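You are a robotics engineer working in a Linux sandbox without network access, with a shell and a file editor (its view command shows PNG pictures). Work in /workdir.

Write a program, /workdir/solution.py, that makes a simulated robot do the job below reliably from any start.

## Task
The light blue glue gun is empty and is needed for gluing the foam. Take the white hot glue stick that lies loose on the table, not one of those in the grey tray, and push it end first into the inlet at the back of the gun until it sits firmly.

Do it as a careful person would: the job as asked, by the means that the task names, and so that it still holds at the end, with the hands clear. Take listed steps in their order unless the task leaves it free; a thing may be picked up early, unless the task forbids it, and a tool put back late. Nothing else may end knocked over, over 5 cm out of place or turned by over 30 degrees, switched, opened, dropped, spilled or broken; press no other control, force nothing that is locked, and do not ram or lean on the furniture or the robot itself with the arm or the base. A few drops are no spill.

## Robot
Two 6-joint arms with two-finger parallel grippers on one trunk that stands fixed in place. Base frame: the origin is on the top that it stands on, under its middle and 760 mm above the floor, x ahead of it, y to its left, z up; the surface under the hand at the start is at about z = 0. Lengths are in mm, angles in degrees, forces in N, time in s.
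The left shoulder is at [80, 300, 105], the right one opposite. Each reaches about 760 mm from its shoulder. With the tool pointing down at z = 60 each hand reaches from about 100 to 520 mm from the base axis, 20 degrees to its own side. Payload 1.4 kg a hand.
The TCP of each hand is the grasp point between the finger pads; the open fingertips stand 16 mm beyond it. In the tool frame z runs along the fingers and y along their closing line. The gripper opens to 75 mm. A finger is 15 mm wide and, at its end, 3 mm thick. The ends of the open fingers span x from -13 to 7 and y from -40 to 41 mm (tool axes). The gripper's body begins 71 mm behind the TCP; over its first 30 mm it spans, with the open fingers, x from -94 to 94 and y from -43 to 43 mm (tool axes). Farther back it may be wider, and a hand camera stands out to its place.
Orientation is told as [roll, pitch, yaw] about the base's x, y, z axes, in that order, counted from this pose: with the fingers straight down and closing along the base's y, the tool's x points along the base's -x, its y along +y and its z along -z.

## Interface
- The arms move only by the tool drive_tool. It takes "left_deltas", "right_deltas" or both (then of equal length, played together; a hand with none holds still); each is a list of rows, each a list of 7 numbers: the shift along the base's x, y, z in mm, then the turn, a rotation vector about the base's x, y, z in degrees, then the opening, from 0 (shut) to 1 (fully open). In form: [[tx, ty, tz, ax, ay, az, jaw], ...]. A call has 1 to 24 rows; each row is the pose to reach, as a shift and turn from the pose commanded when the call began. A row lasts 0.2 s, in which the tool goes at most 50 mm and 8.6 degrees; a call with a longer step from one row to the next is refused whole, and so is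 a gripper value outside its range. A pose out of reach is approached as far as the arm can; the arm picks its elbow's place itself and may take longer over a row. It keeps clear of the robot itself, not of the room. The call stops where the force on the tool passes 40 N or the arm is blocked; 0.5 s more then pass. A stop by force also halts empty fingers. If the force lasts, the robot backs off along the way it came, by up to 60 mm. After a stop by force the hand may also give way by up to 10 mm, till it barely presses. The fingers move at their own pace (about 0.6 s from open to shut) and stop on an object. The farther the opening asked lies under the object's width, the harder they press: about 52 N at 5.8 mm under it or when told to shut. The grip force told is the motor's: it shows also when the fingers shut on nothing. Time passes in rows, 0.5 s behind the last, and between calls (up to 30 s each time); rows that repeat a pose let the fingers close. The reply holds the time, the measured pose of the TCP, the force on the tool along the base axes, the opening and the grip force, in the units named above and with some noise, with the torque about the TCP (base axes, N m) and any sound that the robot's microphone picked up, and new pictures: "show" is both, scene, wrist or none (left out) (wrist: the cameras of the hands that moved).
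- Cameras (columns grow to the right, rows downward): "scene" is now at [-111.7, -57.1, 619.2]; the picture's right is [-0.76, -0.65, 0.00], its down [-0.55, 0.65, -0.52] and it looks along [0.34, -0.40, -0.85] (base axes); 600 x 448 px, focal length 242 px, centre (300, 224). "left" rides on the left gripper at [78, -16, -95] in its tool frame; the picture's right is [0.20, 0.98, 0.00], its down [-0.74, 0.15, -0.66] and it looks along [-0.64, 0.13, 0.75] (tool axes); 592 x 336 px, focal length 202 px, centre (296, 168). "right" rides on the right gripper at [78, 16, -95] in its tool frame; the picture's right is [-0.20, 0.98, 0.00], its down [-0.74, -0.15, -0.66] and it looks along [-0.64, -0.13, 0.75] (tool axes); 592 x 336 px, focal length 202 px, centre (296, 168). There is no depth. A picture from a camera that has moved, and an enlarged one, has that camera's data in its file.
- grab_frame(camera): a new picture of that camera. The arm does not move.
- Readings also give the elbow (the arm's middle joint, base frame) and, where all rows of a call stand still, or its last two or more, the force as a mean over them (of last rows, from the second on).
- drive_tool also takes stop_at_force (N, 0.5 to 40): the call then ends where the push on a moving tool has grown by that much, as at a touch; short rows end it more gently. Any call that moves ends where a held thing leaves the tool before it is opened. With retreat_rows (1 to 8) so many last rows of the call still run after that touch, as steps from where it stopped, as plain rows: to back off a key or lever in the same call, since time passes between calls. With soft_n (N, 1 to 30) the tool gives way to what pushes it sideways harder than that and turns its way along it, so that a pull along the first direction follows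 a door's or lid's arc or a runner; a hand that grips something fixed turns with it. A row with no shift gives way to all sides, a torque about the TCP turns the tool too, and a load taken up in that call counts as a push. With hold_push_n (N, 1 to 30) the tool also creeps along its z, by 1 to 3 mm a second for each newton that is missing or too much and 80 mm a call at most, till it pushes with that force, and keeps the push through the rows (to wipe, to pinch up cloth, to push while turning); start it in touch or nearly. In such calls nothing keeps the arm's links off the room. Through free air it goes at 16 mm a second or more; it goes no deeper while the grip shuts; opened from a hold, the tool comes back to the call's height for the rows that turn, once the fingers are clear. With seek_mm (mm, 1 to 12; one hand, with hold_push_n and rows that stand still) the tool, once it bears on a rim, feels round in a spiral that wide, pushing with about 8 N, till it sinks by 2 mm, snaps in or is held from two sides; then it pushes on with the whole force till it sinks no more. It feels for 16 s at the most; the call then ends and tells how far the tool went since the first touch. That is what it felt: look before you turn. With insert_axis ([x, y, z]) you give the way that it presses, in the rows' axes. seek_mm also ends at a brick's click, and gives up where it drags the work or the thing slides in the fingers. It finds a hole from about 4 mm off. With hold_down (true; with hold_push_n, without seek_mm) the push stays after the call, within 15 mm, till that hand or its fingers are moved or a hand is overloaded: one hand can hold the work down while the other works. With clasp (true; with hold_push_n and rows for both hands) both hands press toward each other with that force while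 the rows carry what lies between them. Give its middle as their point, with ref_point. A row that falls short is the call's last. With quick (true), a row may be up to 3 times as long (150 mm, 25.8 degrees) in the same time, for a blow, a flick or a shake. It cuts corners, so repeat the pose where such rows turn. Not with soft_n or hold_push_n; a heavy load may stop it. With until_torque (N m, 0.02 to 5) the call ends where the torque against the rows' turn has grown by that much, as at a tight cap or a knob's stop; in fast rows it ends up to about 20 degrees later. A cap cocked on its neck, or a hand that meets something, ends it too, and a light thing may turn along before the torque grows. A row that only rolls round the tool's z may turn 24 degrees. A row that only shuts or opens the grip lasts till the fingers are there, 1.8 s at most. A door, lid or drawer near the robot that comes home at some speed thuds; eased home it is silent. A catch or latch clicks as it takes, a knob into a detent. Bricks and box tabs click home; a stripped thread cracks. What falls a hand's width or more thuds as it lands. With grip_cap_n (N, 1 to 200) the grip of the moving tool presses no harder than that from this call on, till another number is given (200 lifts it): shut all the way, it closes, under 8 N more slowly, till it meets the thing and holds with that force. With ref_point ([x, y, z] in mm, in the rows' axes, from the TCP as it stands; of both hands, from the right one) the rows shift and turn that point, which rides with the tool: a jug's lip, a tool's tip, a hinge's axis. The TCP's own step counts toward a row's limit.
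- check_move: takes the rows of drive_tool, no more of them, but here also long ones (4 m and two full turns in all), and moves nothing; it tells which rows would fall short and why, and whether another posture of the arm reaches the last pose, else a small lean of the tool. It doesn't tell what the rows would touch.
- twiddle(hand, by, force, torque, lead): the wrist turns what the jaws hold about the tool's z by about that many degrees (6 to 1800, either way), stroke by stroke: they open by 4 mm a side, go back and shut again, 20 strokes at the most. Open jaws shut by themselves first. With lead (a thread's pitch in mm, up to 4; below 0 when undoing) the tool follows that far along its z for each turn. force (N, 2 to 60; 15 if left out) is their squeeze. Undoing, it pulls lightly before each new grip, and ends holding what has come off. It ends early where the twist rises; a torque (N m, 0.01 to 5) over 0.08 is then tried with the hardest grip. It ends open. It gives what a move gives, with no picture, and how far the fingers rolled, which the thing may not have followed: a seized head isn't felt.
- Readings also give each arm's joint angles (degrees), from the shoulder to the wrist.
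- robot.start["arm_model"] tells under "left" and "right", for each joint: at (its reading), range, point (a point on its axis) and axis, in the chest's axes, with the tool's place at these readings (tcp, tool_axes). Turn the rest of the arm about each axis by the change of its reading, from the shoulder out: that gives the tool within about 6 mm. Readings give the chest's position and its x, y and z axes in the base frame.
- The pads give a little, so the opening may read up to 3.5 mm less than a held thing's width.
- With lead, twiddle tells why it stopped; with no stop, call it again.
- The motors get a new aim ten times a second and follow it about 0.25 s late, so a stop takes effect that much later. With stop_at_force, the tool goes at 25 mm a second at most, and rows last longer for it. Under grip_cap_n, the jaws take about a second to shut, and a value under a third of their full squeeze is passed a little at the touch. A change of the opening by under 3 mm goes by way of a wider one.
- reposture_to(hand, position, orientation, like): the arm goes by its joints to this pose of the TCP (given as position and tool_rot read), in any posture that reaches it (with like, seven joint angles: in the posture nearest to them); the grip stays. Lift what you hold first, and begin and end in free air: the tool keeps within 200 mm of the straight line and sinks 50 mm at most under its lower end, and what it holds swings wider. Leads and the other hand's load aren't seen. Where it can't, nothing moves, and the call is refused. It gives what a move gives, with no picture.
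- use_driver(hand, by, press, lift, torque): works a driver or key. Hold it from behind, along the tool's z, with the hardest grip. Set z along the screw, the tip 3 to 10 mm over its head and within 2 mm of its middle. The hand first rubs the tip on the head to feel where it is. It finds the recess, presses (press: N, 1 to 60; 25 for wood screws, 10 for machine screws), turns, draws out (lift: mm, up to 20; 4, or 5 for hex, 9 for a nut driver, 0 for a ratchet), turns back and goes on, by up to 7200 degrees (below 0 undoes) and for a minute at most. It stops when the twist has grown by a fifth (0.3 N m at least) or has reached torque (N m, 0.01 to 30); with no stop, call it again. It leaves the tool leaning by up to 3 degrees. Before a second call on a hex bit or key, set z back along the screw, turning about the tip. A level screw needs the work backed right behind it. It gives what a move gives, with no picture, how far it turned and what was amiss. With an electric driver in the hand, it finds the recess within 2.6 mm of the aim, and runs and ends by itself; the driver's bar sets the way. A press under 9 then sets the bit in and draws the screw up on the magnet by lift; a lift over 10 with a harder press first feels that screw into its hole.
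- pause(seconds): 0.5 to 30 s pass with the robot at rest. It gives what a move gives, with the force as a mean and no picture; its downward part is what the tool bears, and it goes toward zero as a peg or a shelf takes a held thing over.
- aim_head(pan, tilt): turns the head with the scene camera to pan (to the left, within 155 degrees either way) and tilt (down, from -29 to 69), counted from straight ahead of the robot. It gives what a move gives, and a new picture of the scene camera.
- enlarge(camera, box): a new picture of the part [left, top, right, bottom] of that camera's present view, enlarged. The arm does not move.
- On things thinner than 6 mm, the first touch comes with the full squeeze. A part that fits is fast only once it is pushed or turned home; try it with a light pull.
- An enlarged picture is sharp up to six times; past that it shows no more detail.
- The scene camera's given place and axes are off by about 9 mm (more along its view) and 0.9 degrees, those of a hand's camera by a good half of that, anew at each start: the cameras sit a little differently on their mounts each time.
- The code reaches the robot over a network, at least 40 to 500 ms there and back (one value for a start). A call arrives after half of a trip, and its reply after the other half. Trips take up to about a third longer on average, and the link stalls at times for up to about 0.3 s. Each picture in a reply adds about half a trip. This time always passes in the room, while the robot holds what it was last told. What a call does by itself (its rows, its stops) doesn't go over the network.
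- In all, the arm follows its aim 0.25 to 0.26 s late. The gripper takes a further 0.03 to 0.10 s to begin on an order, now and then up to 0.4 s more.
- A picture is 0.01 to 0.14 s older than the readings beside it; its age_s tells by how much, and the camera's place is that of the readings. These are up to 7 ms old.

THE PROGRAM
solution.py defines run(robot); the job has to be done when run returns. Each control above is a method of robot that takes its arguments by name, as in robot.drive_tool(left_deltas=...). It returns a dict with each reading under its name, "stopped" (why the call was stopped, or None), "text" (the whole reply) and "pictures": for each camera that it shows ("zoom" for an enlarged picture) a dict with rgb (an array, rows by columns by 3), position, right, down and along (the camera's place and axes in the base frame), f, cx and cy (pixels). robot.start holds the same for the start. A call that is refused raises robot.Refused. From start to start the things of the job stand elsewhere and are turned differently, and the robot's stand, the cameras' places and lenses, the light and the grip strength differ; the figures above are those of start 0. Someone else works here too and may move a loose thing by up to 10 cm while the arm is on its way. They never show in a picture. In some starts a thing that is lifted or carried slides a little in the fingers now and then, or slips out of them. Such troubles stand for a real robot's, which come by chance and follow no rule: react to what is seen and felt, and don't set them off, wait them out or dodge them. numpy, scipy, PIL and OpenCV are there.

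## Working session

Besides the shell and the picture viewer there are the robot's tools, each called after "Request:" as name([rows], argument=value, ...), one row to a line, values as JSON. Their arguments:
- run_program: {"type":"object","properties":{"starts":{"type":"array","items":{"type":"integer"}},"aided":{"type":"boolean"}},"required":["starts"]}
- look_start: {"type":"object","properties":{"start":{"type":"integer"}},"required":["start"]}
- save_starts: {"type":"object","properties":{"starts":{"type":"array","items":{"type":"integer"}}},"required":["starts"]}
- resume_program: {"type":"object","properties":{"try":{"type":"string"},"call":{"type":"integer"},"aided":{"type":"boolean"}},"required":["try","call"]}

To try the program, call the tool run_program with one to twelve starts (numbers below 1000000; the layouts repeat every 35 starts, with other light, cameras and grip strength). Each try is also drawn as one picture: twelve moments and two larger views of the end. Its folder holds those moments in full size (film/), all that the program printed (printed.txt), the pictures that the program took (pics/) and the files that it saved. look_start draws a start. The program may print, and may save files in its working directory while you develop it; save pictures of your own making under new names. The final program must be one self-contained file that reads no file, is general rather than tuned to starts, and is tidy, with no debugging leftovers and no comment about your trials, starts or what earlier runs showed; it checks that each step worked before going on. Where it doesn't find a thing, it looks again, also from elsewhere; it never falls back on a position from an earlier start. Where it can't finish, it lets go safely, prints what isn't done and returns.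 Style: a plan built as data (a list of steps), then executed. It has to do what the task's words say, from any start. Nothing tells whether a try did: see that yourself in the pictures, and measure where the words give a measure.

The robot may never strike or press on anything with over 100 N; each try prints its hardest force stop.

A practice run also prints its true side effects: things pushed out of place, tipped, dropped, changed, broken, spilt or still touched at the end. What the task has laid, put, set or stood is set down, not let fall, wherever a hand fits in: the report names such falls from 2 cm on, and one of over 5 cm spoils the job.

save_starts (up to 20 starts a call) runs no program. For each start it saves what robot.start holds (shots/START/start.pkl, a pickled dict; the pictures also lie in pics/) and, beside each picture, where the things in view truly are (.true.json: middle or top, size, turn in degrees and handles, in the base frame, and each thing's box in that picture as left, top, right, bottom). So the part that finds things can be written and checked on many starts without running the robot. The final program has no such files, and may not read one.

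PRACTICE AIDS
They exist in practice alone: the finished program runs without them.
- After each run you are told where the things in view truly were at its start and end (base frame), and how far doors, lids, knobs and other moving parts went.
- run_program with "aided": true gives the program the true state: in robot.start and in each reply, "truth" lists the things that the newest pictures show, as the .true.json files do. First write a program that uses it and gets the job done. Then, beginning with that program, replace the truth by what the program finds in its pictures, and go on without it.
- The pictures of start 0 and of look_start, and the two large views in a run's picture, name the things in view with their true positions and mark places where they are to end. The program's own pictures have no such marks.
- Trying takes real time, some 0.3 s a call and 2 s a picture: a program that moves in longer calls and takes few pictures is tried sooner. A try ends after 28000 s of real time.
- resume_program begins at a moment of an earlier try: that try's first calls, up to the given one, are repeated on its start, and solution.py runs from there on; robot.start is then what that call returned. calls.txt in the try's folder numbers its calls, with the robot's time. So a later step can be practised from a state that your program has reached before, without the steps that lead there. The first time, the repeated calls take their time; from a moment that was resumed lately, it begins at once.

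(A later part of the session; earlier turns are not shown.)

```bash
cd /workdir && cat main.py
```

```text
from plan import *
# ---------------------------------------------------------------- the robot
OPEN, PICK_GAP, HOLD_GAP, PUSH_GAP = 75.0, 22.0, 55.0, 30.0
GUN_MIDDLE = np.array([5, 0, -15.0])
GUN_CORNERS = np.array([(0, 0, 0), (40, 0, 22), (100, 0, 0), (7, 0, -95.0)])
SEEN_WIDTH = 7.25  # the stick's width in a picture, with the blur of its edges
ENTERED = 7.0  # the tip cannot be this far beyond the inlet's face unless it is in the bore
PUSH_TRAVEL, PUSH_FORCE, MOST_FORCE = 36.0, 23.0, 33.0
HEAD_AIMS = [(-23, 55), (-55, 62), (20, 58)]
LOOKOUTS = [np.array([swing, -10, 85, 70, 0, 0.0]) for swing in (40, 0, -30)]
IN_HAND, IN_GUN = ('held', 'askew'), ('started', 'unchecked', 'seated')  # states of the stick, besides 'lying'
SEARCH = [(0, 0), (0, 0), (1, 0), (0, -1), (-1, 0), (0, 1)]  # aims at the inlet, try by try
TABLE_PARTS = np.array([(290, -190, 0), (290, 200, 0)], float)


class Setback(Exception):
    """A step did not work: the hands withdraw and the plan is taken up again."""


def paced(poses, step):
    """Poses along a path, from its first pose on, no more than one row apart."""
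    positions, turns = np.array([p[0] for p in poses]), Rot.from_matrix([p[1] for p in poses])
    effort = np.maximum(np.linalg.norm(np.diff(positions, axis=0), axis=1) / step,
                        np.degrees((turns[1:] * turns[:-1].inv()).magnitude()) / 6.5)
    marks = np.append(0, np.cumsum(effort + 1e-6))
    at = np.linspace(0, marks[-1], int(marks[-1]) + 2)
    return list(zip(np.stack([np.interp(at, marks, p) for p in positions.T], 1), Slerp(marks, turns)(at).as_matrix()))


class Arm:
    """One arm. Its poses are the readings plus the drift and skew that its camera has shown."""

    def __init__(self, job, side):
        self.job, self.side = job, side
        self.drift, self.skew = np.zeros(3), np.eye(3)
        self.jaw = OPEN
        self.stick = None  # tip and way of the held stick, in the tool frame
        self.sighting = None  # a line in the tool frame on which the hand's camera last saw that stick
        self.way_out = None  # the pose to go straight back to from close work
        self.lens = posed_in(self.read(), job.reading['pictures'][side])  # its camera, in the tool frame
        self.lens_checked = False

    def told(self, name):
        return np.array(self.job.reading[f'{self.side}_{name}'], float)

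    def read(self):
        axes = Rot.from_euler('xyz', self.told('tool_rot'), degrees=True).as_matrix()
        return self.told('position'), axes @ np.diag([-1.0, 1.0, -1.0])

    def pose(self):
        position, axes = self.read()
        return position + self.drift, self.skew @ axes

    def as_read(self, pose):
        return pose[0] - self.drift, self.skew.T @ pose[1]

    def gap(self):
        return float(self.told('finger_gap'))

    def load(self):
        return NOTHING if self.stick is None else stick_balls(*self.stick)

    def balls(self):
        return arm_balls(self.side, inverse(self.side, *self.pose())[0], self.gap(), self.load())

    def eye(self):
        return place(self.pose(), CAMERA_AT[self.side])

    def posed(self, pic):
        """A picture of this hand's camera, placed by the hand's pose."""
        return posed_by(self.pose(), {**self.lens, **{key: pic[key] for key in ('rgb', 'f', 'cx', 'cy')}})

    def correct(self, seen, real):
        """Takes up the error that makes this hand's camera see a pose other than the real one."""
        position = place(real, within(seen, self.pose()[0]))
        self.drift, self.skew = position - self.read()[0], real[1] @ seen[1].T @ self.skew

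    def follow(self, poses, step=35, **options):
        """Drives through poses, given as readings; tells whether it got through with no stop."""
        path = paced([self.read(), *poses], step)
        for k in range(0, len(path) - 1, 22):
            (origin, axes), part = path[k], path[k + 1:k + 23]
            rows = [[*map(float, (*(p - origin), *turn_between(axes, a))), self.jaw / OPEN] for p, a in part]
            if self.job.call('drive_tool', **{self.side + '_deltas': rows + rows[-1:]}, **options)['stopped']:
                return False
            if np.linalg.norm(self.read()[0] - part[-1][0]) > 40:
                return False
        return True

    def move(self, pose, step=35, **options):
        return self.follow([self.as_read(pose)], step, **options)

    def reach(self, pose, step=20, within_mm=1.5, tries=3):
        """Goes straight to a pose, and again while the readings fall short of it."""
        for _ in range(tries):
            if not self.move(pose, step):
                raise Setback(f'the {self.side} hand met something')
            if np.linalg.norm(self.pose()[0] - pose[0]) < within_mm:
                return
        if np.linalg.norm(self.pose()[0] - pose[0]) > 10:
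            raise Setback(f'the {self.side} hand fell short')

    def swing(self, goal):
        """Goes to joint angles by a way that is clear of the gun and the other arm."""
        for _ in range(3):
            start = inverse(self.side, *self.read())[0]
            if np.abs(start - goal).max() < 3:
                return
            things = self.job.things(self.side) - [*self.drift, 0]
            ways = (find_way(self.side, start, goal, max(self.gap(), self.jaw), things, self.load(), clearance)
                    for clearance in (25, 17, 10))
            path = next((way for way in ways if way is not None), None)
            if path is None:
                break
            self.follow(zip(*forward(self.side, path)[:2]))
            if self.job.reading['stopped']:
                break
        if np.abs(inverse(self.side, *self.read())[0] - goal).max() > 8:
            raise Setback(f'the {self.side} arm found no free way')

    def head_for(self, pose):
        self.swing(np.clip(inverse(self.side, *self.as_read(pose))[0], LOWEST + 2, HIGHEST - 2))

    def travel(self, pose):
        self.head_for(pose)
        self.reach(pose, within_mm=3, tries=2)

    def grip(self, jaw, shift=(0, 0, 0), **options):
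        self.jaw = jaw
        rows = [[*map(float, shift), 0, 0, 0, jaw / OPEN]] * 4
        self.job.call('drive_tool', **{self.side + '_deltas': rows}, **options)
        return self.gap()

    def withdraw(self):
        """Backs out of close work, letting go of all but a carried stick."""
        if self.way_out is not None:
            if self.stick is None and self.jaw < PICK_GAP:
                self.grip(self.gap() + 22)
            self.move(self.way_out, step=15)
            self.way_out = None

    def park(self):
        self.withdraw()
        self.swing(PARKED)
        self.drift, self.skew = np.zeros(3), np.eye(3)


class Job:
    """The robot and what is known of gun and stick."""

    def __init__(self, robot):
        self.robot, self.reading = robot, robot.start
        self.head = robot.start['pictures']['scene']
        self.gains = {camera: colour_gains(pic) for camera, pic in robot.start['pictures'].items()}
        self.arms = {side: Arm(self, side) for side in BASE}
        self.gun = None
        self.stick_is = 'lying'
        self.ends = self.table = None  # the lying stick, and a picture of the table about it
        self.pinch = None  # the readings with which the stick was picked up
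        self.feeder = self.holder = self.pusher = None
        self.witness = None  # the camera that watches the inlet besides the feeding hand's own
        self.poor_eyes, self.tried = [], []
        self.depth, self.feeds, self.pushes = 0.0, 0, 0

    def call(self, control, **arguments):
        reply = getattr(self.robot, control)(**arguments)
        if 'left_position' in reply:
            self.reading = reply
        return reply

    def picture(self, camera, reply):
        """The picture in a reply, with its colours evened and its camera placed as well as is known."""
        pic = reply['pictures'].get('zoom') or reply['pictures'][camera]
        pic = {**pic, 'rgb': np.minimum(pic['rgb'] * self.gains[camera], 255).astype(np.uint8)}
        return self.arms[camera].posed(pic) if camera in self.arms else pic

    def things(self, side):
        """Spheres for all that this arm has to keep clear of."""
        other = self.arms[OTHER[side]]
        found = [both_ways(other.balls(), self.arms[side].drift - other.drift)]
        if self.gun is not None:
            found.append(balls_at(self.gun, np.vstack([GUN_BODY, GUN_PARTS])))
        if self.stick_is in IN_GUN:
            found.append(balls_at(self.gun, stick_balls(self.depth * X, X)))
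        return np.vstack(found)

    def look(self, camera, point, radius):
        """An enlarged picture of what lies about a point."""
        arm = self.arms.get(camera)
        whole = arm.posed(arm.lens) if arm else self.head
        size = np.array(whole['rgb'].shape[1::-1])
        half = size * min(0.5, radius * scale_at(whole, point) / size[1])
        centre = np.clip(project(whole, point), half, size - half)
        box = [int(v) for v in (*(centre - half), *(centre + half))]
        return self.picture(camera, self.call('enlarge', camera=camera, box=box))

    def lookouts(self):
        """Whole pictures of the table from one place after another: (camera, picture)."""
        for pan, tilt in HEAD_AIMS:
            self.head = self.picture('scene', self.call('aim_head', pan=pan, tilt=tilt))
            yield 'scene', self.head
        for side, arm in self.arms.items():
            for q in LOOKOUTS:
                arm.swing(q * [-np.sign(BASE[side][1]), 1, 1, 1, 1, 1])
                yield side, self.picture(side, self.call('grab_frame', camera=side))
            arm.park()

    def sight_gun(self, camera, reach, still=False):
        """A picture of the gun, posed in the gun's own frame; None if the gun is not made out.

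        What a camera sees that has stood still sets the gun's place; what a moved hand sees sets that arm's error."""
        pic = self.look(camera, place(self.gun, GUN_MIDDLE), 95 + 0.7 * reach)
        share, seen = refine_gun(pic, self.gun, reach)
        if share < 0.55:
            return None
        if camera in self.arms and not still:
            self.arms[camera].correct(seen, self.gun)
        else:
            self.gun = standing(on_plane(pic, project(pic, seen[0]), INLET_HEIGHT), heading_of(seen[1][:, 0]))
        return posed_in(seen, pic)

    def backdrop(self, eyes, points):
        """How much of what lies behind the points, as seen from each eye, is not bare wood."""
        way = points - eyes[:, None]
        behind = points - way * points[:, 2:] / np.minimum(way[..., 2:], -1)
        return np.maximum(clutter(self.head, behind)[0], ~inside(self.head, project(self.head, behind))).mean(-1)

    def viewpoints(self, arm, points):
        """Poses for this hand to look at points from; those near a view that has failed cost more."""
        views = viewpoints(arm.side, arm.lens, points, max(arm.jaw, 8), arm.load())
        if not len(views.cost):
            raise Setback(f'the {arm.side} hand cannot look there')
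        return views._replace(cost=views.cost + self.failed_from(views.eyes))

    def failed_from(self, eyes):
        return sum(3 * short_of(np.linalg.norm(eyes - eye, axis=-1) + 20, 150) for eye in self.poor_eyes)

    def best_view(self, arm, points, wish):
        """A pose that shows points to a hand's camera; wish(viewpoints) adds the caller's cost."""
        views = self.viewpoints(arm, points)
        best = np.argmin(views.cost + obstructed(views, points, self.things(arm.side)) + wish(views))
        return views.position[best], views.axes[best]

    def view_like(self, arm, points, work, wish):
        """A view of points from a posture like that of the hand's work, where the arm's error is much the same."""
        wanted = inverse(arm.side, *work)[0]
        return self.best_view(arm, points, lambda views: wish(views.eyes) + views.eyes[:, 2] / 800
                              + (((views.q - wanted) / [50, 50, 50, 70, 80, 140]) ** 2).sum(-1))

    @contextmanager
    def trying(self, arm, view):
        """Marks a view as poor unless what is done with it works."""
        self.poor_eyes.append(place(view, CAMERA_AT[arm.side]))
        yield
        self.poor_eyes.pop()

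    def face_gun(self, arm, view):
        """Takes a hand to a view of the gun, and there again if the gun shows the arm to be far off; gives the picture."""
        with self.trying(arm, view):
            for reach in (55, 20):
                arm.head_for(view)
                pic = self.sight_gun(arm.side, reach)
                if pic is None:
                    raise Setback('the gun is not where it was')
                if np.linalg.norm(arm.eye() - place(view, CAMERA_AT[arm.side])) < 25:
                    break
        return pic

    def take_bearings(self, arm, work):
        self.face_gun(arm, self.view_like(arm, place(self.gun, GUN_CORNERS), work, lambda eyes: -0.7 * self.sideways(eyes)))

    def close_in(self, arm, pose, back):
        """Comes up to a pose at the gun along the fingers, with a last look for the arm's error across the view."""
        arm.travel(shifted(pose, -back * Z))
        arm.way_out = arm.pose()
        share, seen = refine_gun(self.look(arm.side, place(self.gun, GUN_MIDDLE), 110), self.gun, 20)
        if share > 0.5:
            error, ray = pose[0] - place(seen, within(self.gun, pose[0])), unit(pose[0] - arm.eye())
            arm.drift = arm.drift + error - ray * (error @ ray)
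        arm.reach(shifted(pose, -back / 2 * Z))
        arm.reach(pose, step=10)

    def sideways(self, eyes):
        """How much of the gun's side is seen from there, from 0 to 1; the side shows its pose best."""
        return np.minimum(1, np.abs(unit(within(self.gun, eyes) - GUN_MIDDLE)[..., 1]) / 0.6)

    def not_seen(self, camera, why):
        self.poor_eyes.append(self.arms[camera].eye() if camera in self.arms else self.head['position'])
        return Setback(why)


# ---------------------------------------------------------------- the steps
def clear_view(job):
    for arm in sorted(job.arms.values(), key=lambda arm: arm.gap()):
        arm.withdraw()
    upper, lower = sorted(job.arms.values(), key=lambda arm: -arm.pose()[0][2])
    with suppress(Setback):  # the other arm may be in its way
        upper.park()
    lower.park()
    upper.park()


def check_cameras(job):
    """Finds how each hand's camera sits on its mount, from the open fingertips against two backgrounds."""
    for side, arm in job.arms.items():
        if not arm.lens_checked and arm.gap() > OPEN - 2:
            rgb = np.maximum(arm.lens['rgb'], job.call('grab_frame', camera=side)['pictures'][side]['rgb'])
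            score, eye = camera_by_fingers({**arm.lens, 'rgb': rgb}, arm.gap())
            if score > 0.45:
                arm.lens, arm.lens_checked = {**arm.lens, 'position': eye}, True


def find_gun(job):
    for camera, whole in job.lookouts():
        for near in gun_places(whole)[:4]:
< truncated lines 316-384 >
...the pose is chosen anew once the arm's error is known."""
    _, arm, ends, pose = choose_pick(job.arms.values(), job.ends, job.gun, job.table, job.tried)
    arm.jaw = PICK_GAP
    view = job.view_like(arm, ends, pose, lambda eyes: -2 * unit(eyes - pose[0])[:, 2])
    with job.trying(arm, view):
        arm.head_for(view)
        spot_stick(job, arm, ends)
    _, _, ends, (position, axes) = choose_pick([arm], ends, job.gun, job.table, job.tried)
    job.tried.append((arm.side, (position, axes)))
    arm.travel((position + 50 * Z, axes))
    arm.way_out = position + 50 * Z, axes
    centre_on_stick(job, arm, ends, 20, 8)
    arm.reach((position + 24 * Z, axes))
    centre_on_stick(job, arm, ends, 8, 4)
    arm.reach((position + 20 * Z, axes), within_mm=1)
    touch_table(arm, (position, axes))
    job.pinch = arm.read()
    arm.grip(0, -(2 + 12 * abs(axes[2, 1])) * Z)
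    way = unit((ends[0] - ends[1]) @ arm.pose()[1] * [1, 0, 1])
    out = (within((position, axes), ends[0]) - PICK_POINT) @ way
    arm.stick, arm.sighting = (PICK_POINT + out * way, way), PICK_POINT + np.outer([out, 12], way)
    job.feeder, job.stick_is, job.feeds, job.poor_eyes = arm, 'held', 0, []
    arm.withdraw()
    gauge_stick(job, 14)


def check_grip(job):
    if not 3.2 < job.feeder.gap() < 8:
        job.stick_is, job.feeder.stick = 'lying', None
        job.feeder.grip(PICK_GAP)
        raise Setback('the stick is not in the fingers')


def choose_feeding(job):
    """The feeding hand's roll about the gun's axis, and a view of the inlet from well apart: (roll, pose).

    The view is one of the other hand, or None for the head's."""
    arm, head = job.feeder, job.head['position']
    points = place(job.gun, np.vstack([np.outer([-75, -50, -25, -8], X), GUN_CORNERS]))
    views = job.viewpoints(job.arms[OTHER[arm.side]], points)
    eyes = np.vstack([head, views.eyes])
    along = unit(points[2] - eyes) @ job.gun[1][:, 0]
    cost = np.append(job.failed_from(head) - 0.5, views.cost) + 2.5 * job.backdrop(eyes, points[:4])
    cost += 0.6 * along ** 2 / (1.05 - along ** 2) + 3 * np.minimum(along, 0) ** 2
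    (feeding, filled), best = rate_feeding(arm, job.gun, *arm.stick, job.tried), []
    for k in np.nonzero(feeding < feeding.min() + 1.5)[0]:
        own_eye = place(along_bore(job.gun, *arm.stick, FEED_ROLLS[k], -8), CAMERA_AT[arm.side])
        apart = np.radians(angle_about_bore(job.gun, eyes) - angle_about_bore(job.gun, own_eye))
        things = np.vstack([both_ways(filled[k], -arm.drift), balls_at(job.gun, np.vstack([GUN_BODY, GUN_PARTS]))])
        each = cost + 1 / (np.sin(apart) ** 2 + 0.05)
        each += np.append(hidden(filled[k], head, points[2:]), obstructed(views, points[2:], things))
        best.append((each.min() + 1.5 * feeding[k], FEED_ROLLS[k], each.argmin()))
    _, roll, k = min(best)
    return roll, (views.position[k - 1], views.axes[k - 1]) if k else None


def held_line(job):
    """Tip and way of the held stick in the gun's frame, by the arm's readings."""
    tip, way = job.feeder.stick
    pose = job.feeder.pose()
    return within(job.gun, place(pose, tip)), pose[1] @ way @ job.gun[1]


def gauge_stick(job, slip):
    """Notes how the stick lies in the fingers, if the hand's camera shows that clearly; gives its picture."""
    check_grip(job)
    arm = job.feeder
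    tip, way = arm.stick
    ends = place(arm.pose(), [tip, PICK_POINT + 12 * way])
    pic = job.look(arm.side, ends[0], 55)
    line, width = stick_line(pic, ends, 4, 6, slip, sure=0.72)
    if line is not None and abs(width - SEEN_WIDTH) < 0.65:
        arm.sighting = within(arm.pose(), line)
        arm.stick = tip + way * ((arm.sighting[0] - tip) @ way), way
    if not 36 < (arm.stick[0] - PICK_POINT) @ way < 64:
        job.stick_is = 'askew'
        raise Setback('the stick is held too near an end')
    return pic


def sight_stick(job, reach, lean, own_reach=None):
    """Takes up the feeding arm's error by where the stick is seen at the gun; tells how large it was across the axis.

    With own_reach the hand is so near that its own camera sees the gun's back too."""
    arm, gap = job.feeder, -held_line(job)[0][0]
    own = gauge_stick(job, np.clip(gap - 6, 0, 10))
    pic = job.sight_gun(job.witness, 15, still=True)
    if pic is None:
        raise job.not_seen(job.witness, 'the gun is not where it was')
    tip, way = held_line(job)
    fingers = hand_balls(arm.side, 6)
    fingers[:, :3] = within(job.gun, place(arm.pose(), fingers[:, :3]))
    line, _ = stick_line(pic, tip - np.outer([max(0, -gap), 90], way), reach, lean, 0 if own_reach else reach + 4, fingers)
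    if line is None:
        raise job.not_seen(job.witness, 'the stick was not seen at the inlet')
    sightings = [(pic['position'], line)]
    if own_reach:
        share, seen = refine_gun(own, job.gun, own_reach)
        if share < 0.55:
            raise Setback('the hand does not see the inlet')
        sightings.append((within(seen, own['position']), within(seen, place(arm.pose(), arm.sighting))))
    real_tip, real_way = crossing(sightings, tip, way, max(reach, own_reach or 0), lean / 2)
    arm.correct(*((place(job.gun, t), job.gun[1] @ turn_onto(X, w)) for t, w in ((tip, way), (real_tip, real_way))))
    return np.linalg.norm((real_tip - tip)[1:])


def aimed(job, x):
    """The feeding hand's pose that puts the stick on the gun's axis with its tip at x."""
    tip, way = job.feeder.stick
    axes = job.feeder.pose()[1]
    axes = turn_onto(axes @ way, job.gun[1][:, 0]) @ axes
    return place(job.gun, x * X) - axes @ tip, axes


def bring_stick(job):
    arm, job.feeds = job.feeder, job.feeds + 1
    if job.feeds > 3:
        job.stick_is = 'askew'
        raise Setback('it has to be taken anew')
    check_grip(job)
    job.take_bearings(arm, along_bore(job.gun, *arm.stick, choose_feeding(job)[0], -STANDOFF))
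    gauge_stick(job, 14)
    roll, view = choose_feeding(job)
    far = along_bore(job.gun, *arm.stick, roll, -STANDOFF)
    job.tried.append((arm.side, far))
    arm.travel(far)
    arm.way_out, job.witness = far, OTHER[arm.side] if view else 'scene'
    if view:
        job.face_gun(job.arms[job.witness], view)


def line_up(job):
    for looks, x in (((24, 12), -15), ((7, 6, 25), -10), ((5, 4, 8), -5)):
        sight_stick(job, *looks)
        job.feeder.reach(aimed(job, x), step=8, within_mm=1)


def creep(job, aim, goal, step):
    """Feeds the stick on, at an aim across the axis, till its tip is at goal or it is held up: (x, lag).

    The joints have play, and the gun slides if the stick meets the rim: so the steps at the rim are taken by sight."""
    arm, lag, waited = job.feeder, 0.0, 0
    tip = held_line(job)[0]
    for _ in range(30):
        waited = waited + 1 if -3 < tip[0] < 4 and np.hypot(*(tip[1:] - aim)) > 0.5 and waited < 3 else 0
        wanted = tip[0] + (0.2 if waited else min(step, goal + 1 - tip[0]))
        position, axes = arm.pose()
        if not arm.move((position + job.gun[1] @ ([wanted, *aim] - tip), axes), step=3):
            raise Setback('the feeding hand was stopped')
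        if tip[0] < ENTERED:
            sight_stick(job, 4, 3, 6)
        else:
            job.sight_gun(job.witness, 0, still=True)
        tip = held_line(job)[0]
        lag = max(0.0, lag + wanted - tip[0]) * (wanted > -1)
        if tip[0] > goal or lag > 3 + step:
            break
    return tip[0], lag


def feed_in(job):
    arm = job.feeder
    for aim in SEARCH:
        sight_stick(job, 5, 4, 8)
        if creep(job, aim, ENTERED, 1.5)[0] > ENTERED:
            break
        for _ in range(4):
            if held_line(job)[0][0] > -3:
                arm.move(aimed(job, -5), step=4)
    else:
        raise job.not_seen(job.witness, 'the stick did not enter the inlet')
    job.depth, lag = creep(job, held_line(job)[0][1:], FREE_DEPTH - 2, 4)
    if job.depth < 14:
        raise Setback('the stick jammed in the inlet')
    job.stick_is, arm.stick = 'started', None
    arm.way_out = shifted(arm.pose(), -45 * Z)
    arm.grip(PICK_GAP, -lag * job.gun[1][:, 0])
    arm.withdraw()


def take_hold(job):
    """One hand pinches the gun's barrel, the other the stick; each pose is chosen anew once the arm's error is known."""
    def team(holder, pusher, holds):
        return choose_team(holder, pusher, holds, job.gun, job.depth, job.tried)

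    arms, holds = list(job.arms.values()), holding_poses(job.gun)
    holder, pusher = job.holder, job.pusher = min(arms, arms[::-1], key=lambda pair: team(*pair, holds)[0])
    holder.jaw, pusher.jaw = HOLD_GAP, PUSH_GAP
    job.take_bearings(holder, team(holder, pusher, holds)[1])
    _, hold, push = team(holder, pusher, holds)
    job.tried.append((holder.side, hold))
    job.close_in(holder, hold, 60)
    if not 22 < holder.grip(0) < 30:
        raise Setback('the gun is not in the fingers')
    job.take_bearings(pusher, push)
    push = team(holder, pusher, [v[None] for v in hold])[2]
    job.tried.append((pusher.side, push))
    job.close_in(pusher, push, 48)
    if not 3.2 < pusher.grip(0) < 8:
        job.stick_is = 'unchecked'
        raise Setback('the stick is not in the fingers')


def push_home(job):
    """Pushes along the gun's axis, holding the hand's line and turn against the load, then eases off.

    The force counts from the first millimetres on, which take up the joints' friction."""
    arm, axis = job.pusher, job.gun[1][:, 0]
    start, held = arm.pose(), job.holder.pose()[0]
    shift, twist, friction = np.zeros(3), np.eye(3), None
    for _ in range(25):
        position, axes = arm.pose()
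        origin, force = start[0] + job.holder.pose()[0] - held, -arm.told('wrist_force')
        gone = (position - origin) @ axis
        friction = force @ axis if friction is None and gone > 2 else friction
        left = min(MOST_FORCE - np.linalg.norm(force), PUSH_FORCE + 4 * job.pushes - force @ axis + (friction or 0))
        if left < 0 or gone > PUSH_TRAVEL:
            break
        wanted = origin + (gone + np.clip(2 + left / 3, 3, 6)) * axis
        if not arm.move((wanted, start[1]), step=3):
            shift, twist = np.zeros(3), np.eye(3)
            break
        shift, twist = shift + wanted - position, start[1] @ axes.T @ twist
    position, axes = arm.pose()
    if shift.any():
        arm.move((position - shift + (SEATED_DEPTH - job.depth) * 0.7 * axis, twist.T @ axes), step=8)
    for _ in range(6):
        if -arm.told('wrist_force') @ axis > 6:
            arm.move((arm.pose()[0] - 6 * axis, arm.pose()[1]), step=6)
    arm.way_out = shifted(arm.pose(), -45 * Z)
    job.stick_is, job.pushes = 'unchecked', job.pushes + 1


def measure_depth(pic):
    """Whether a picture posed in the gun's frame shows the stick in the inlet, and how deep; None where it can't tell."""
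    score, line, _ = stick_sides(pic, -12 * X, -50 * X, 3, 6)
    if score < 0.55 or abs(unit(pic['position'] + 50 * X) @ X) > 0.72:
        return score >= 0.55, None
    tail, beyond = stick_end(pic, line[0], line[1] + 16 * unit(line[1] - line[0]), 14, 16)
    return True, STICK_LEN - 66 - beyond if tail > 0.42 else None


def side_views(job):
    """Pictures of gun and stick from one place after another: the head's, then those of the hands."""
    yield job.sight_gun('scene', 10)
    points = place(job.gun, np.vstack([np.outer([-70, -58, -40], X), GUN_CORNERS]))

    def wish(views):
        along = unit(points[1] - views.eyes) @ job.gun[1][:, 0]
        return 6 * along ** 2 - 3 * job.sideways(views.eyes) + 3 * job.backdrop(views.eyes, points[:3])

    for arm in 2 * list(job.arms.values()):
        pic = job.face_gun(arm, job.best_view(arm, points, wish))
        job.poor_eyes.append(arm.eye())
        arm.park()
        yield pic


def check_depth(job):
    """The stick is seated if it is seen at its full depth, or if harder pushes bring it no deeper."""
    found, job.poor_eyes = [], []
    for pic in side_views(job):
        found += [] if pic is None else [measure_depth(pic)]
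        if found and found[-1][1] is not None:
            break
    if not found:
        raise Setback('the gun is not where it was')
    if not any(seen for seen, _ in found):
        job.stick_is, job.pushes = 'lying', 0
        raise Setback('the stick is not in the gun')
    depth = found[-1][1]
    job.depth = SEATED_DEPTH - 4 if depth is None else depth
    if not job.pushes or job.depth < SEATED_DEPTH - min(2.5 + job.pushes, 6):
        job.stick_is = 'started'
        raise Setback('it is not seen at its full depth')
    job.stick_is = 'seated'


def put_back(job):
    """Lays the held stick down where it was taken from."""
    check_grip(job)
    arm, (position, axes) = job.feeder, job.pinch
    arm.travel((position + 55 * Z, axes))
    touch_table(arm, (position - 8 * Z, axes))
    arm.stick, arm.way_out, job.stick_is = None, (position + 55 * Z, axes), 'lying'
    arm.park()


# ---------------------------------------------------------------- the plan
Step = namedtuple('Step', 'name act when')  # when: the states of the stick that call for the step
UNDONE = ('lying', 'held', 'askew', 'started', 'unchecked')
PLAN = [
    Step('clear the view', clear_view, UNDONE),
    Step('lay the stick down', put_back, ('askew',)),
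    Step('check the hand cameras', check_cameras, ('lying',)),
    Step('find the glue gun', find_gun, UNDONE),
    Step('check the stick in the gun', check_depth, ('unchecked',)),
    Step('find the loose stick', find_stick, ('lying',)),
    Step('pick the stick up', pick_up, ('lying',)),
    Step('bring the stick behind the inlet', bring_stick, ('held',)),
    Step('line it up with the inlet', line_up, ('held',)),
    Step('feed it in', feed_in, ('held',)),
    Step('let go of it', clear_view, ('started',)),
    Step('take hold of gun and stick', take_hold, ('started',)),
    Step('push the stick home', push_home, ('started',)),
    Step('let go of both', clear_view, ('unchecked',)),
    Step('find the gun again', find_gun, ('unchecked',)),
    Step('check that it sits firmly', check_depth, ('unchecked',)),
]
FINISH = [
    Step('clear the hands', clear_view, UNDONE),
    Step('lay the stick down', put_back, IN_HAND),
]
ROUNDS = 20


def execute(job, steps):
    """Runs the steps that the stick's state calls for, up to the first that fails."""
    for step in steps:
        try:
            if job.stick_is in step.when:
                step.act(job)
        except (Setback, job.robot.Refused) as trouble:
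            print(f'Could not {step.name}: {trouble}.')
            return


def run(robot):
    job = Job(robot)
    for _ in range(ROUNDS):
        execute(job, PLAN)
    for step in FINISH:
        execute(job, [step])
    if job.stick_is == 'seated':
        print('Done: the stick sits firmly in the gun.')
    elif job.stick_is in IN_GUN:
        print('Not done: the stick is in the inlet, but it was not seen pushed home.')
    else:
        print('Not done: the stick is not in the gun.')
```

```bash
cd /workdir && sed -n 310,390p main.py
```

```text
                arm.lens, arm.lens_checked = {**arm.lens, 'position': eye}, True


def find_gun(job):
    for camera, whole in job.lookouts():
        for near in gun_places(whole)[:4]:
            score, gun = fit_standing_gun(job.look(camera, near, 130), near)
            if score > 0.78:
                job.gun = gun
                if job.sight_gun(camera, 12) is not None:
                    return
    raise Setback('the glue gun was not found')


def stick_places(job):
    """Things like a loose stick, as seen from one place after another: lists of (score, ends, picture of the table)."""
    for camera, whole in job.lookouts():
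        for part in sorted(TABLE_PARTS, key=lambda part: np.linalg.norm(part - job.gun[0])):
            if inside(whole, project(whole, part)):
                table, found = job.look(camera, part, 300), []
                for _, middle, heading in stick_candidates(table, part, 330):
                    ends = middle + np.outer([-0.5, 0.5], STICK_LEN * flat(heading))
                    found.append((*loose_stick_score(job.look(camera, middle, 90), ends, 10), table))
                    if found[-1][0] > 0.9:
                        break
                yield found


def find_stick(job):
    """Takes the likeliest thing as soon as it is a clear case, and a fair one if all the views show no better."""
    best = (0.0,)
    for found in stick_places(job):
        best = max([best, *found], key=lambda each: each[0])
        if best[0] > 0.7:
            break
    if best[0] < 0.5:
        raise Setback('no loose glue stick was found')
    _, job.ends, job.table = best


def spot_stick(job, arm, ends):
    """Takes up the arm's error, which may be large, by where its camera sees the lying stick from afar."""
    middle, way = ends.mean(0), unit(ends[0] - ends[1])
    pic = job.look(arm.side, middle, 125)
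    for score, at, heading in stick_candidates(pic, middle, 125):
        seen = flat(heading) * np.sign(flat(heading) @ way)
        if score > 0.55 and np.linalg.norm(at - middle) < 65 and seen @ way > 0.96:
            _, tips, line, _ = lying_stick(pic, at + np.outer([0.5, -0.5], STICK_LEN * seen), 16)
            at = line.mean(0) if tips.min() > 0.5 else at
            return arm.correct(lying_frame(at, at - seen), lying_frame(middle, ends[1]))
    raise Setback('the stick is not where it was')


def centre_on_stick(job, arm, ends, reach, lean):
    """Takes up the arm's error by what its camera sees of the lying stick from close by; its width tells the height."""
    pic = job.look(arm.side, ends.mean(0), 60 + reach)
    line, width = stick_line(pic, ends, reach, lean, reach + 5, arm.balls()[:FINGER_BALLS])
    if line is None:
        raise Setback('the stick is not where it was')
    ray = on_plane(pic, project(pic, line), STICK_R) - arm.eye()
    arm.correct(lying_frame(*(arm.eye() + ray * min(1, SEEN_WIDTH / width) ** 0.7)), lying_frame(*ends))


def touch_table(arm, pose):
    """Lowers the hand till it is stopped, and on till it no longer follows: friction alone can stop it early."""
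    arm.move((pose[0] - 22 * Z, pose[1]), step=5, stop_at_force=6)
    for _ in range(8):
        position, axes = arm.pose()
        arm.move((position - 4 * Z, axes), step=4)
        if arm.pose()[0][2] > position[2] - 1.5 and position[2] < pose[0][2] + 16:
            return


def pick_up(job):
    """Pinches the stick near its middle; the pose is chosen anew once the arm's error is known."""
    _, arm, ends, pose = choose_pick(job.arms.values(), job.ends, job.gun, job.table, job.tried)
    arm.jaw = PICK_GAP
    view = job.view_like(arm, ends, pose, lambda eyes: -2 * unit(eyes - pose[0])[:, 2])
    with job.trying(arm, view):
        arm.head_for(view)
        spot_stick(job, arm, ends)
```

```bash
cd /workdir && cat kin.py vis.py gunfit.py
```

```text
from collections import namedtuple
from contextlib import contextmanager, suppress
from itertools import product

import cv2
import numpy as np
from scipy import ndimage as ndi
from scipy.sparse.csgraph import dijkstra
from scipy.spatial.transform import Rotation as Rot, Slerp

# ---------------------------------------------------------------- geometry
# A pose is (position, axes); the columns of axes are the frame's x, y and z.
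X, Y, Z = np.eye(3)


def unit(v):
    v = np.asarray(v, float)
    return v / np.maximum(np.linalg.norm(v, axis=-1, keepdims=True), 1e-9)


def turn(axis, degrees):
    return Rot.from_rotvec(np.multiply.outer(degrees, unit(axis)), degrees=True).as_matrix()


def turn_between(a, b):
    """The rotation vector, in degrees, that takes the axes a to the axes b."""
    return Rot.from_matrix(b @ a.T).as_rotvec(degrees=True)


def turn_onto(a, b):
    """The least turn that takes the way a to the way b."""
    return turn(np.cross(a, b), np.degrees(np.arctan2(np.linalg.norm(np.cross(a, b)), a @ b)))


def flat(degrees):
    return np.array([np.cos(np.radians(degrees)), np.sin(np.radians(degrees)), 0.0])


def heading_of(v):
    return float(np.degrees(np.arctan2(v[1], v[0])))


def place(pose, points):
    return pose[0] + np.asarray(points, float) @ pose[1].T


def within(pose, points):
    return (np.asarray(points, float) - pose[0]) @ pose[1]


def shifted(pose, by):
    """The pose moved along its own axes."""
    return pose[0] + pose[1] @ np.asarray(by, float), pose[1]


# ---------------------------------------------------------------- the arms' kinematics
# Joints: swing, shoulder, elbow, wrist pitch, wrist yaw, roll.
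UPPER_ARM, FOREARM, FOREARM_BEND, WRIST, HAND, CRANK = 264.0, 252.3, np.radians(13.77), 73.8, 166.6, 43.8
LOWEST, HIGHEST = np.array([-140, -88, 2, -88, -88, -118.0]), np.array([140, 118, 175, 88, 88, 118.0])
BASE = {'left': np.array([60, 300, 105.0]), 'right': np.array([60, -300, 105.0])}
OTHER = {'left': 'right', 'right': 'left'}
PARKED = np.array([0, -25, 62, 80, 0, 0.0])


def forward(side, q):
    """Tool position, tool axes and the places of shoulder, elbow, the two wrist joints and the wrist's motor."""
    a = np.radians(q)[..., None]
    out = np.cos(a[..., 0, :]) * X + np.sin(a[..., 0, :]) * Y
    lean = lambda t: np.sin(t) * out + np.cos(t) * Z
    pitch = a[..., 1, :] + a[..., 2, :] + a[..., 3, :]
    shoulder = BASE[side] + 20 * out
    elbow = shoulder + UPPER_ARM * lean(a[..., 1, :])
    wrist = elbow + FOREARM * lean(a[..., 1, :] + a[..., 2, :] - FOREARM_BEND)
    knuckle = wrist + WRIST * lean(pitch)
    z = np.cos(a[..., 4, :]) * lean(pitch) + np.sin(a[..., 4, :]) * np.cross(Z, out)
    x = lean(pitch + np.pi / 2)
    joints = shoulder, elbow, wrist, knuckle, knuckle - 62 * x
    x = np.cos(a[..., 5, :]) * x + np.sin(a[..., 5, :]) * np.cross(z, x)
    return knuckle + HAND * z + CRANK * x, np.stack([x, np.cross(z, x), z], -1), joints


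def inverse(side, position, axes):
    """Joint angles for a tool pose, and how many degrees they stay from their limits (below 0: out of reach)."""
    x, z = axes[..., 0], axes[..., 2]
    knuckle = position - HAND * z - CRANK * x - BASE[side]
    radius, out = np.hypot(knuckle[..., 0], knuckle[..., 1]), unit(knuckle * [1, 1, 0])
    yaw = np.arcsin(np.clip((z * np.cross(Z, out)).sum(-1), -1, 1))
    pitch = np.arctan2((z * out).sum(-1), z[..., 2]) % (2 * np.pi)
    r, h = radius - 20 - WRIST * np.sin(pitch), knuckle[..., 2] - WRIST * np.cos(pitch)
    stretch = (r * r + h * h - UPPER_ARM ** 2 - FOREARM ** 2) / (2 * UPPER_ARM * FOREARM)
    fold = np.arccos(np.clip(stretch, -1, 1))
    shoulder = np.arctan2(r, h) - np.arctan2(FOREARM * np.sin(fold), UPPER_ARM + FOREARM * np.cos(fold))
    level = np.cos(pitch)[..., None] * out - np.sin(pitch)[..., None] * Z
    roll = np.arctan2((x * np.cross(z, level)).sum(-1), (x * level).sum(-1))
    q = np.degrees(np.stack([np.arctan2(out[..., 1], out[..., 0]), shoulder, fold + FOREARM_BEND,
                             pitch - shoulder - fold - FOREARM_BEND, yaw, roll], -1))
    margin = np.minimum(q - LOWEST, HIGHEST - q).min(-1)
    margin = np.minimum(margin, np.where(stretch < 1, np.degrees(fold) / 2 - 6, -100 * (stretch - 1) - 6))
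    return q, np.minimum(margin, (radius - 70) / 3)
from kin import *
STICK_LEN, STICK_R = 100.0, 3.5
NOTHING = np.zeros((0, 4))  # an empty set of spheres (x, y, z, radius)


def project(pic, points):
    d = np.asarray(points, float) - pic['position']
    z = np.maximum(d @ pic['along'], 1.0)
    return np.stack([pic['cx'] + pic['f'] * (d @ pic['right']) / z,
                     pic['cy'] + pic['f'] * (d @ pic['down']) / z], -1)


def rays(pic, uv):
    uv = np.asarray(uv, float)
    return unit(pic['along'] + (uv[..., :1] - pic['cx']) / pic['f'] * pic['right']
                + (uv[..., 1:] - pic['cy']) / pic['f'] * pic['down'])


def on_plane(pic, uv, z):
    d = rays(pic, uv)
    return pic['position'] + d * (z - pic['position'][2]) / np.minimum(d[..., 2:], -1e-3)


def inside(pic, uv, border=1):
    h, w = pic['rgb'].shape[:2]
    return (uv >= border).all(-1) & (uv[..., 0] <= w - border) & (uv[..., 1] <= h - border)


def view_past(balls, eye, points):
    """For each line of sight from an eye to a point, how far it passes from the spheres."""
    way, length = unit(points - eye), np.linalg.norm(points - eye, axis=-1)
    d = balls[..., None, :, :3] - eye[..., None, :]
    along = np.clip((d * way[:, None]).sum(-1), 0, length[:, None])
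    return (np.linalg.norm(d - along[..., None] * way[:, None], axis=-1) - balls[..., None, :, 3]).min(-1, initial=500)


def sample(img, uv):
    uv = (uv - 0.5).astype(np.float32)
    return cv2.remap(img, uv[..., 0], uv[..., 1], cv2.INTER_LINEAR, borderMode=cv2.BORDER_REPLICATE)


def log_colour(pic, blur=0.6):
    return np.log(cv2.GaussianBlur(pic['rgb'].astype(np.float32), (0, 0), blur) + 12)


def colour_gains(pic):
    """Gains for red, green and blue that take away a strong cast, judged by the robot's dark grey parts in view."""
    colour = np.log(cv2.GaussianBlur(pic['rgb'].astype(np.float32), (0, 0), 1.5) + 1).reshape(-1, 3)
    dark = colour[np.argsort(colour.sum(1))][len(colour) // 33:len(colour) // 8]
    cast = np.median(dark - dark.mean(1, keepdims=True), 0) - [0.035, -0.015, -0.02]
    cast -= np.clip(cast, -0.025, 0.025)
    return np.exp(cast.max() - cast)


def stick_candidates(pic, centre, half, z=STICK_R, cell=1.5, most=6):
    """Pale bars of the stick's size on the table, best first: (score, middle, heading)."""
    img = log_colour(pic)
    n = int(half / cell)
    grid = np.arange(-n, n + 1) * cell
    steps = lambda mm: int(round(mm / cell))

    def patch(deg):
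        pts = np.array([*centre[:2], z]) + grid[None, :, None] * flat(deg) + grid[:, None, None] * flat(deg + 90)
        uv = project(pic, pts)
        return pts, sample(img, uv), inside(pic, uv)

    _, top, seen = patch(0)
    warm = (top[..., 0] - top[..., 2])[seen]
    if warm.size < 100:
        return []
    wood = np.percentile(warm, 75)
    found = []
    for deg in range(0, 180, 3):
        pts, top, seen = patch(deg)
        top = ndi.uniform_filter(top, (max(1, steps(3)), steps(5), 1))
        blue, warm = top[..., 2], top[..., 0] - top[..., 2]
        sides = lambda a, mm: (np.roll(a, steps(mm), 0), np.roll(a, -steps(mm), 0))
        core = np.minimum(*sides(blue, 1.5))
        ridge = np.clip((core - np.maximum(*sides(blue, 7))) / 0.12, -0.5, 1) * seen
        pale = np.clip((np.maximum(*sides(warm, 7.5)) - warm) / 0.08, 0, 1)
        ridge = np.where(ridge > 0, ridge * pale, ridge)
        woody = np.clip((warm - wood + 0.22) / 0.1, 0, 1)
        mean = lambda a, mm: ndi.uniform_filter1d(a, steps(mm), axis=1, mode='constant')
        tail = mean(np.maximum(ridge, 0), 15)
        beyond = np.roll(tail, steps(62), 1) + np.roll(tail, -steps(62), 1)
        score = mean(ridge, 96) * (0.6 + 0.2 * mean(sum(sides(woody, 9)), 110)) - 0.2 * beyond
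        score[:, :steps(45)] = score[:, -steps(45):] = score[:steps(10)] = score[-steps(10):] = 0
        for i, j in zip(*np.nonzero((score > 0.3) & (score == ndi.maximum_filter(score, (5, 21))))):
            found.append((float(score[i, j] + 0.01 * (core[i, j] - blue[i - steps(7), j])), pts[i, j], float(deg)))
    best = []
    for c in sorted(found, key=lambda c: -c[0]):
        if all(np.linalg.norm(c[1] - b[1]) > 40 for b in best):
            best.append(c)
    return best[:most]
from vis import *
# The gun's frame: origin in the middle of the inlet's face, x into the barrel, z to the gun's top.
BARREL_SLOPE, INLET_HEIGHT = 36.0, 94.0
DARK_MARKS = np.array([[0, 0, 4], [48, 0, 22], [72, 0, 20.5], [112, 0, 2]])  # ring, lamp, dot, nozzle


def gun_shell():
    arc = np.radians(np.linspace(0, 90, 5))
    barrel = [(x, s * (w - r + r * np.cos(a)), z + up * r * np.sin(a))
              for x, top, foot, w, r in [(2.0, 9.5, -11.3, 9.5, 4), (7.7, 14.4, -17.6, 13.5, 7.6),
                                         (36.4, 21.7, -17, 13.5, 7.9), (83.8, 20.3, -16.8, 13.5, 7.4),
                                         (94, 14.8, -11.3, 12.6, 6.5), (101, 7.3, -7.8, 7, 6.3)]
              for z, up in ((top - r, 1), (foot + r, -1)) for s in (1, -1) for a in arc]
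    handle = [(x + r * np.cos(a), s * w, z + r * np.sin(a))
              for x, z in [(6.5, -16.9), (36.2, -14.7), (21.3, -95.9), (-6.5, -96)]
              for r, w in ((2.9, 9.2), (2.0, 11.2), (0, 12.1)) for s in (1, -1)
              for a in np.radians(np.arange(0, 360, 45))]
    return np.array(barrel), np.unique(np.round(handle, 2), axis=0)


GUN_SHELL = gun_shell()


def standing(inlet_xy, heading):
    return np.array([*inlet_xy[:2], INLET_HEIGHT]), turn([0, 0, 1], heading) @ turn([0, 1, 0], BARREL_SLOPE)


def blueness(pic):
    c = cv2.GaussianBlur(pic['rgb'].astype(np.float32), (0, 0), 0.8)
    return (c[..., 1] - c[..., 0]) / (c[..., 1] + c[..., 0] + 10), c.max(2)


def outline(pic, pose):
    """The convex outlines of barrel and handle in the picture."""
    hulls = []
    for part in GUN_SHELL:
        uv = project(pic, pose[0] + part @ pose[1].T)
        hulls.append(uv[cv2.convexHull(uv.astype(np.float32), returnPoints=False)[:, 0]])
    return hulls


def outline_distance(hulls, uv):
    """Signed distance in pixels of points from the gun's outline, below zero inside."""
    each = []
    for h in hulls:
        edge = np.roll(h, -1, 0) - h
        normal = unit(np.stack([edge[:, 1], -edge[:, 0]], 1))
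        each.append((uv @ normal.T - (h * normal).sum(1)).max(1))
    return np.min(each, 0)


def silhouette(pic, pose, shrink, pad=0):
    """The gun's silhouette in a shrunk picture with a border of pad pixels about it."""
    mask = np.zeros(np.array(pic['rgb'].shape[:2]) // shrink + 2 * pad, np.uint8)
    for hull in outline(pic, pose):
        cv2.fillConvexPoly(mask, np.clip((hull / shrink + pad - 0.5) * 16, -1e6, 1e6).astype(np.int32), 1, shift=4)
    return mask > 0


def gun_masks(pic):
    """The light blue pixels; and these with the pixels next to them that the light has burnt to white."""
    blue, light = blueness(pic)
    lit = np.where(light > 45, blue, -1)
    mask = ndi.binary_opening(lit > max(0.03, np.percentile(lit, 99) - 0.12))
    return mask, ndi.binary_dilation(mask, iterations=35, mask=pic['rgb'][..., 1:].min(2) > 244)


def gun_places(pic):
    """Where there is much light blue in the picture, likeliest first."""
    blue, light = blueness(pic)
    mm = 800 / pic['f']
    mass = cv2.GaussianBlur(np.clip(blue - 0.04, 0, 0.12) * (light > 70), (0, 0), 18 / mm)
    rows, cols = np.nonzero((mass == ndi.maximum_filter(mass, int(100 / mm))) & (mass > 0.01))
    order = np.argsort(-mass[rows, cols])
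    return list(on_plane(pic, np.stack([cols, rows], 1)[order].reshape(-1, 2), 60))


def fit_standing_gun(pic, near):
    """The standing gun whose silhouette best covers the blue about a place: (overlap, pose)."""
    mask, light = gun_masks(pic)[1], blueness(pic)[1]
    h, w = mask.shape
    uv = np.stack(np.meshgrid(np.arange(w), np.arange(h)), -1) + 0.5
    mask &= np.linalg.norm(on_plane(pic, uv, 60) - near, axis=-1) < 130
    small = cv2.resize(mask.astype(np.float32), (w // 2, h // 2), interpolation=cv2.INTER_AREA)

    def gain(x):
        cover = silhouette(pic, standing(x[:2], x[2]), 2)
        return (small[cover].sum() * 2 - cover.sum()) / max(cover.sum(), 1), cover

    trials = []
    for heading in range(0, 360, 12):
        cover = gain([*near[:2], heading])[1].astype(np.float32)
        if cover.any():
            pad = 70
            match = cv2.matchTemplate(cv2.copyMakeBorder(small, pad, pad, pad, pad, cv2.BORDER_CONSTANT), cover, cv2.TM_CCORR)
            shift = 2.0 * (np.array(cv2.minMaxLoc(match)[3]) - pad)
            inlet = on_plane(pic, project(pic, [*near[:2], INLET_HEIGHT]) + shift, INLET_HEIGHT)
            trials.append(np.array([*inlet[:2], heading]))
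    best = (0.0, standing(near, 0))
    if mask.sum() < 50:
        return best
    body = np.percentile(light[mask], 70)
    darkest = ndi.minimum_filter(light, max(1, int(5 * pic['f'] / np.linalg.norm(near - pic['position']))))
    for x in sorted(trials, key=lambda x: -gain(x)[0])[:6]:
        now = gain(x)[0]
        for step in (4, 2, 1, 0.5):
            for _ in range(12):
                value, y = max(((gain(x + d)[0], x + d) for d in step * np.vstack([np.eye(3), -np.eye(3)])),
                               key=lambda t: t[0])
                if value <= now:
                    break
                now, x = value, y
        origin, axes = standing(x[:2], x[2])
        marks = sample(darkest, project(pic, origin + DARK_MARKS @ axes.T)[None])
        score = 0.35 * (now + 1) + 0.3 * np.clip(2.5 - 3 * marks / body, 0, 1).mean()
        if score > best[0]:
            best = (float(score), (origin, axes))
    return best
```

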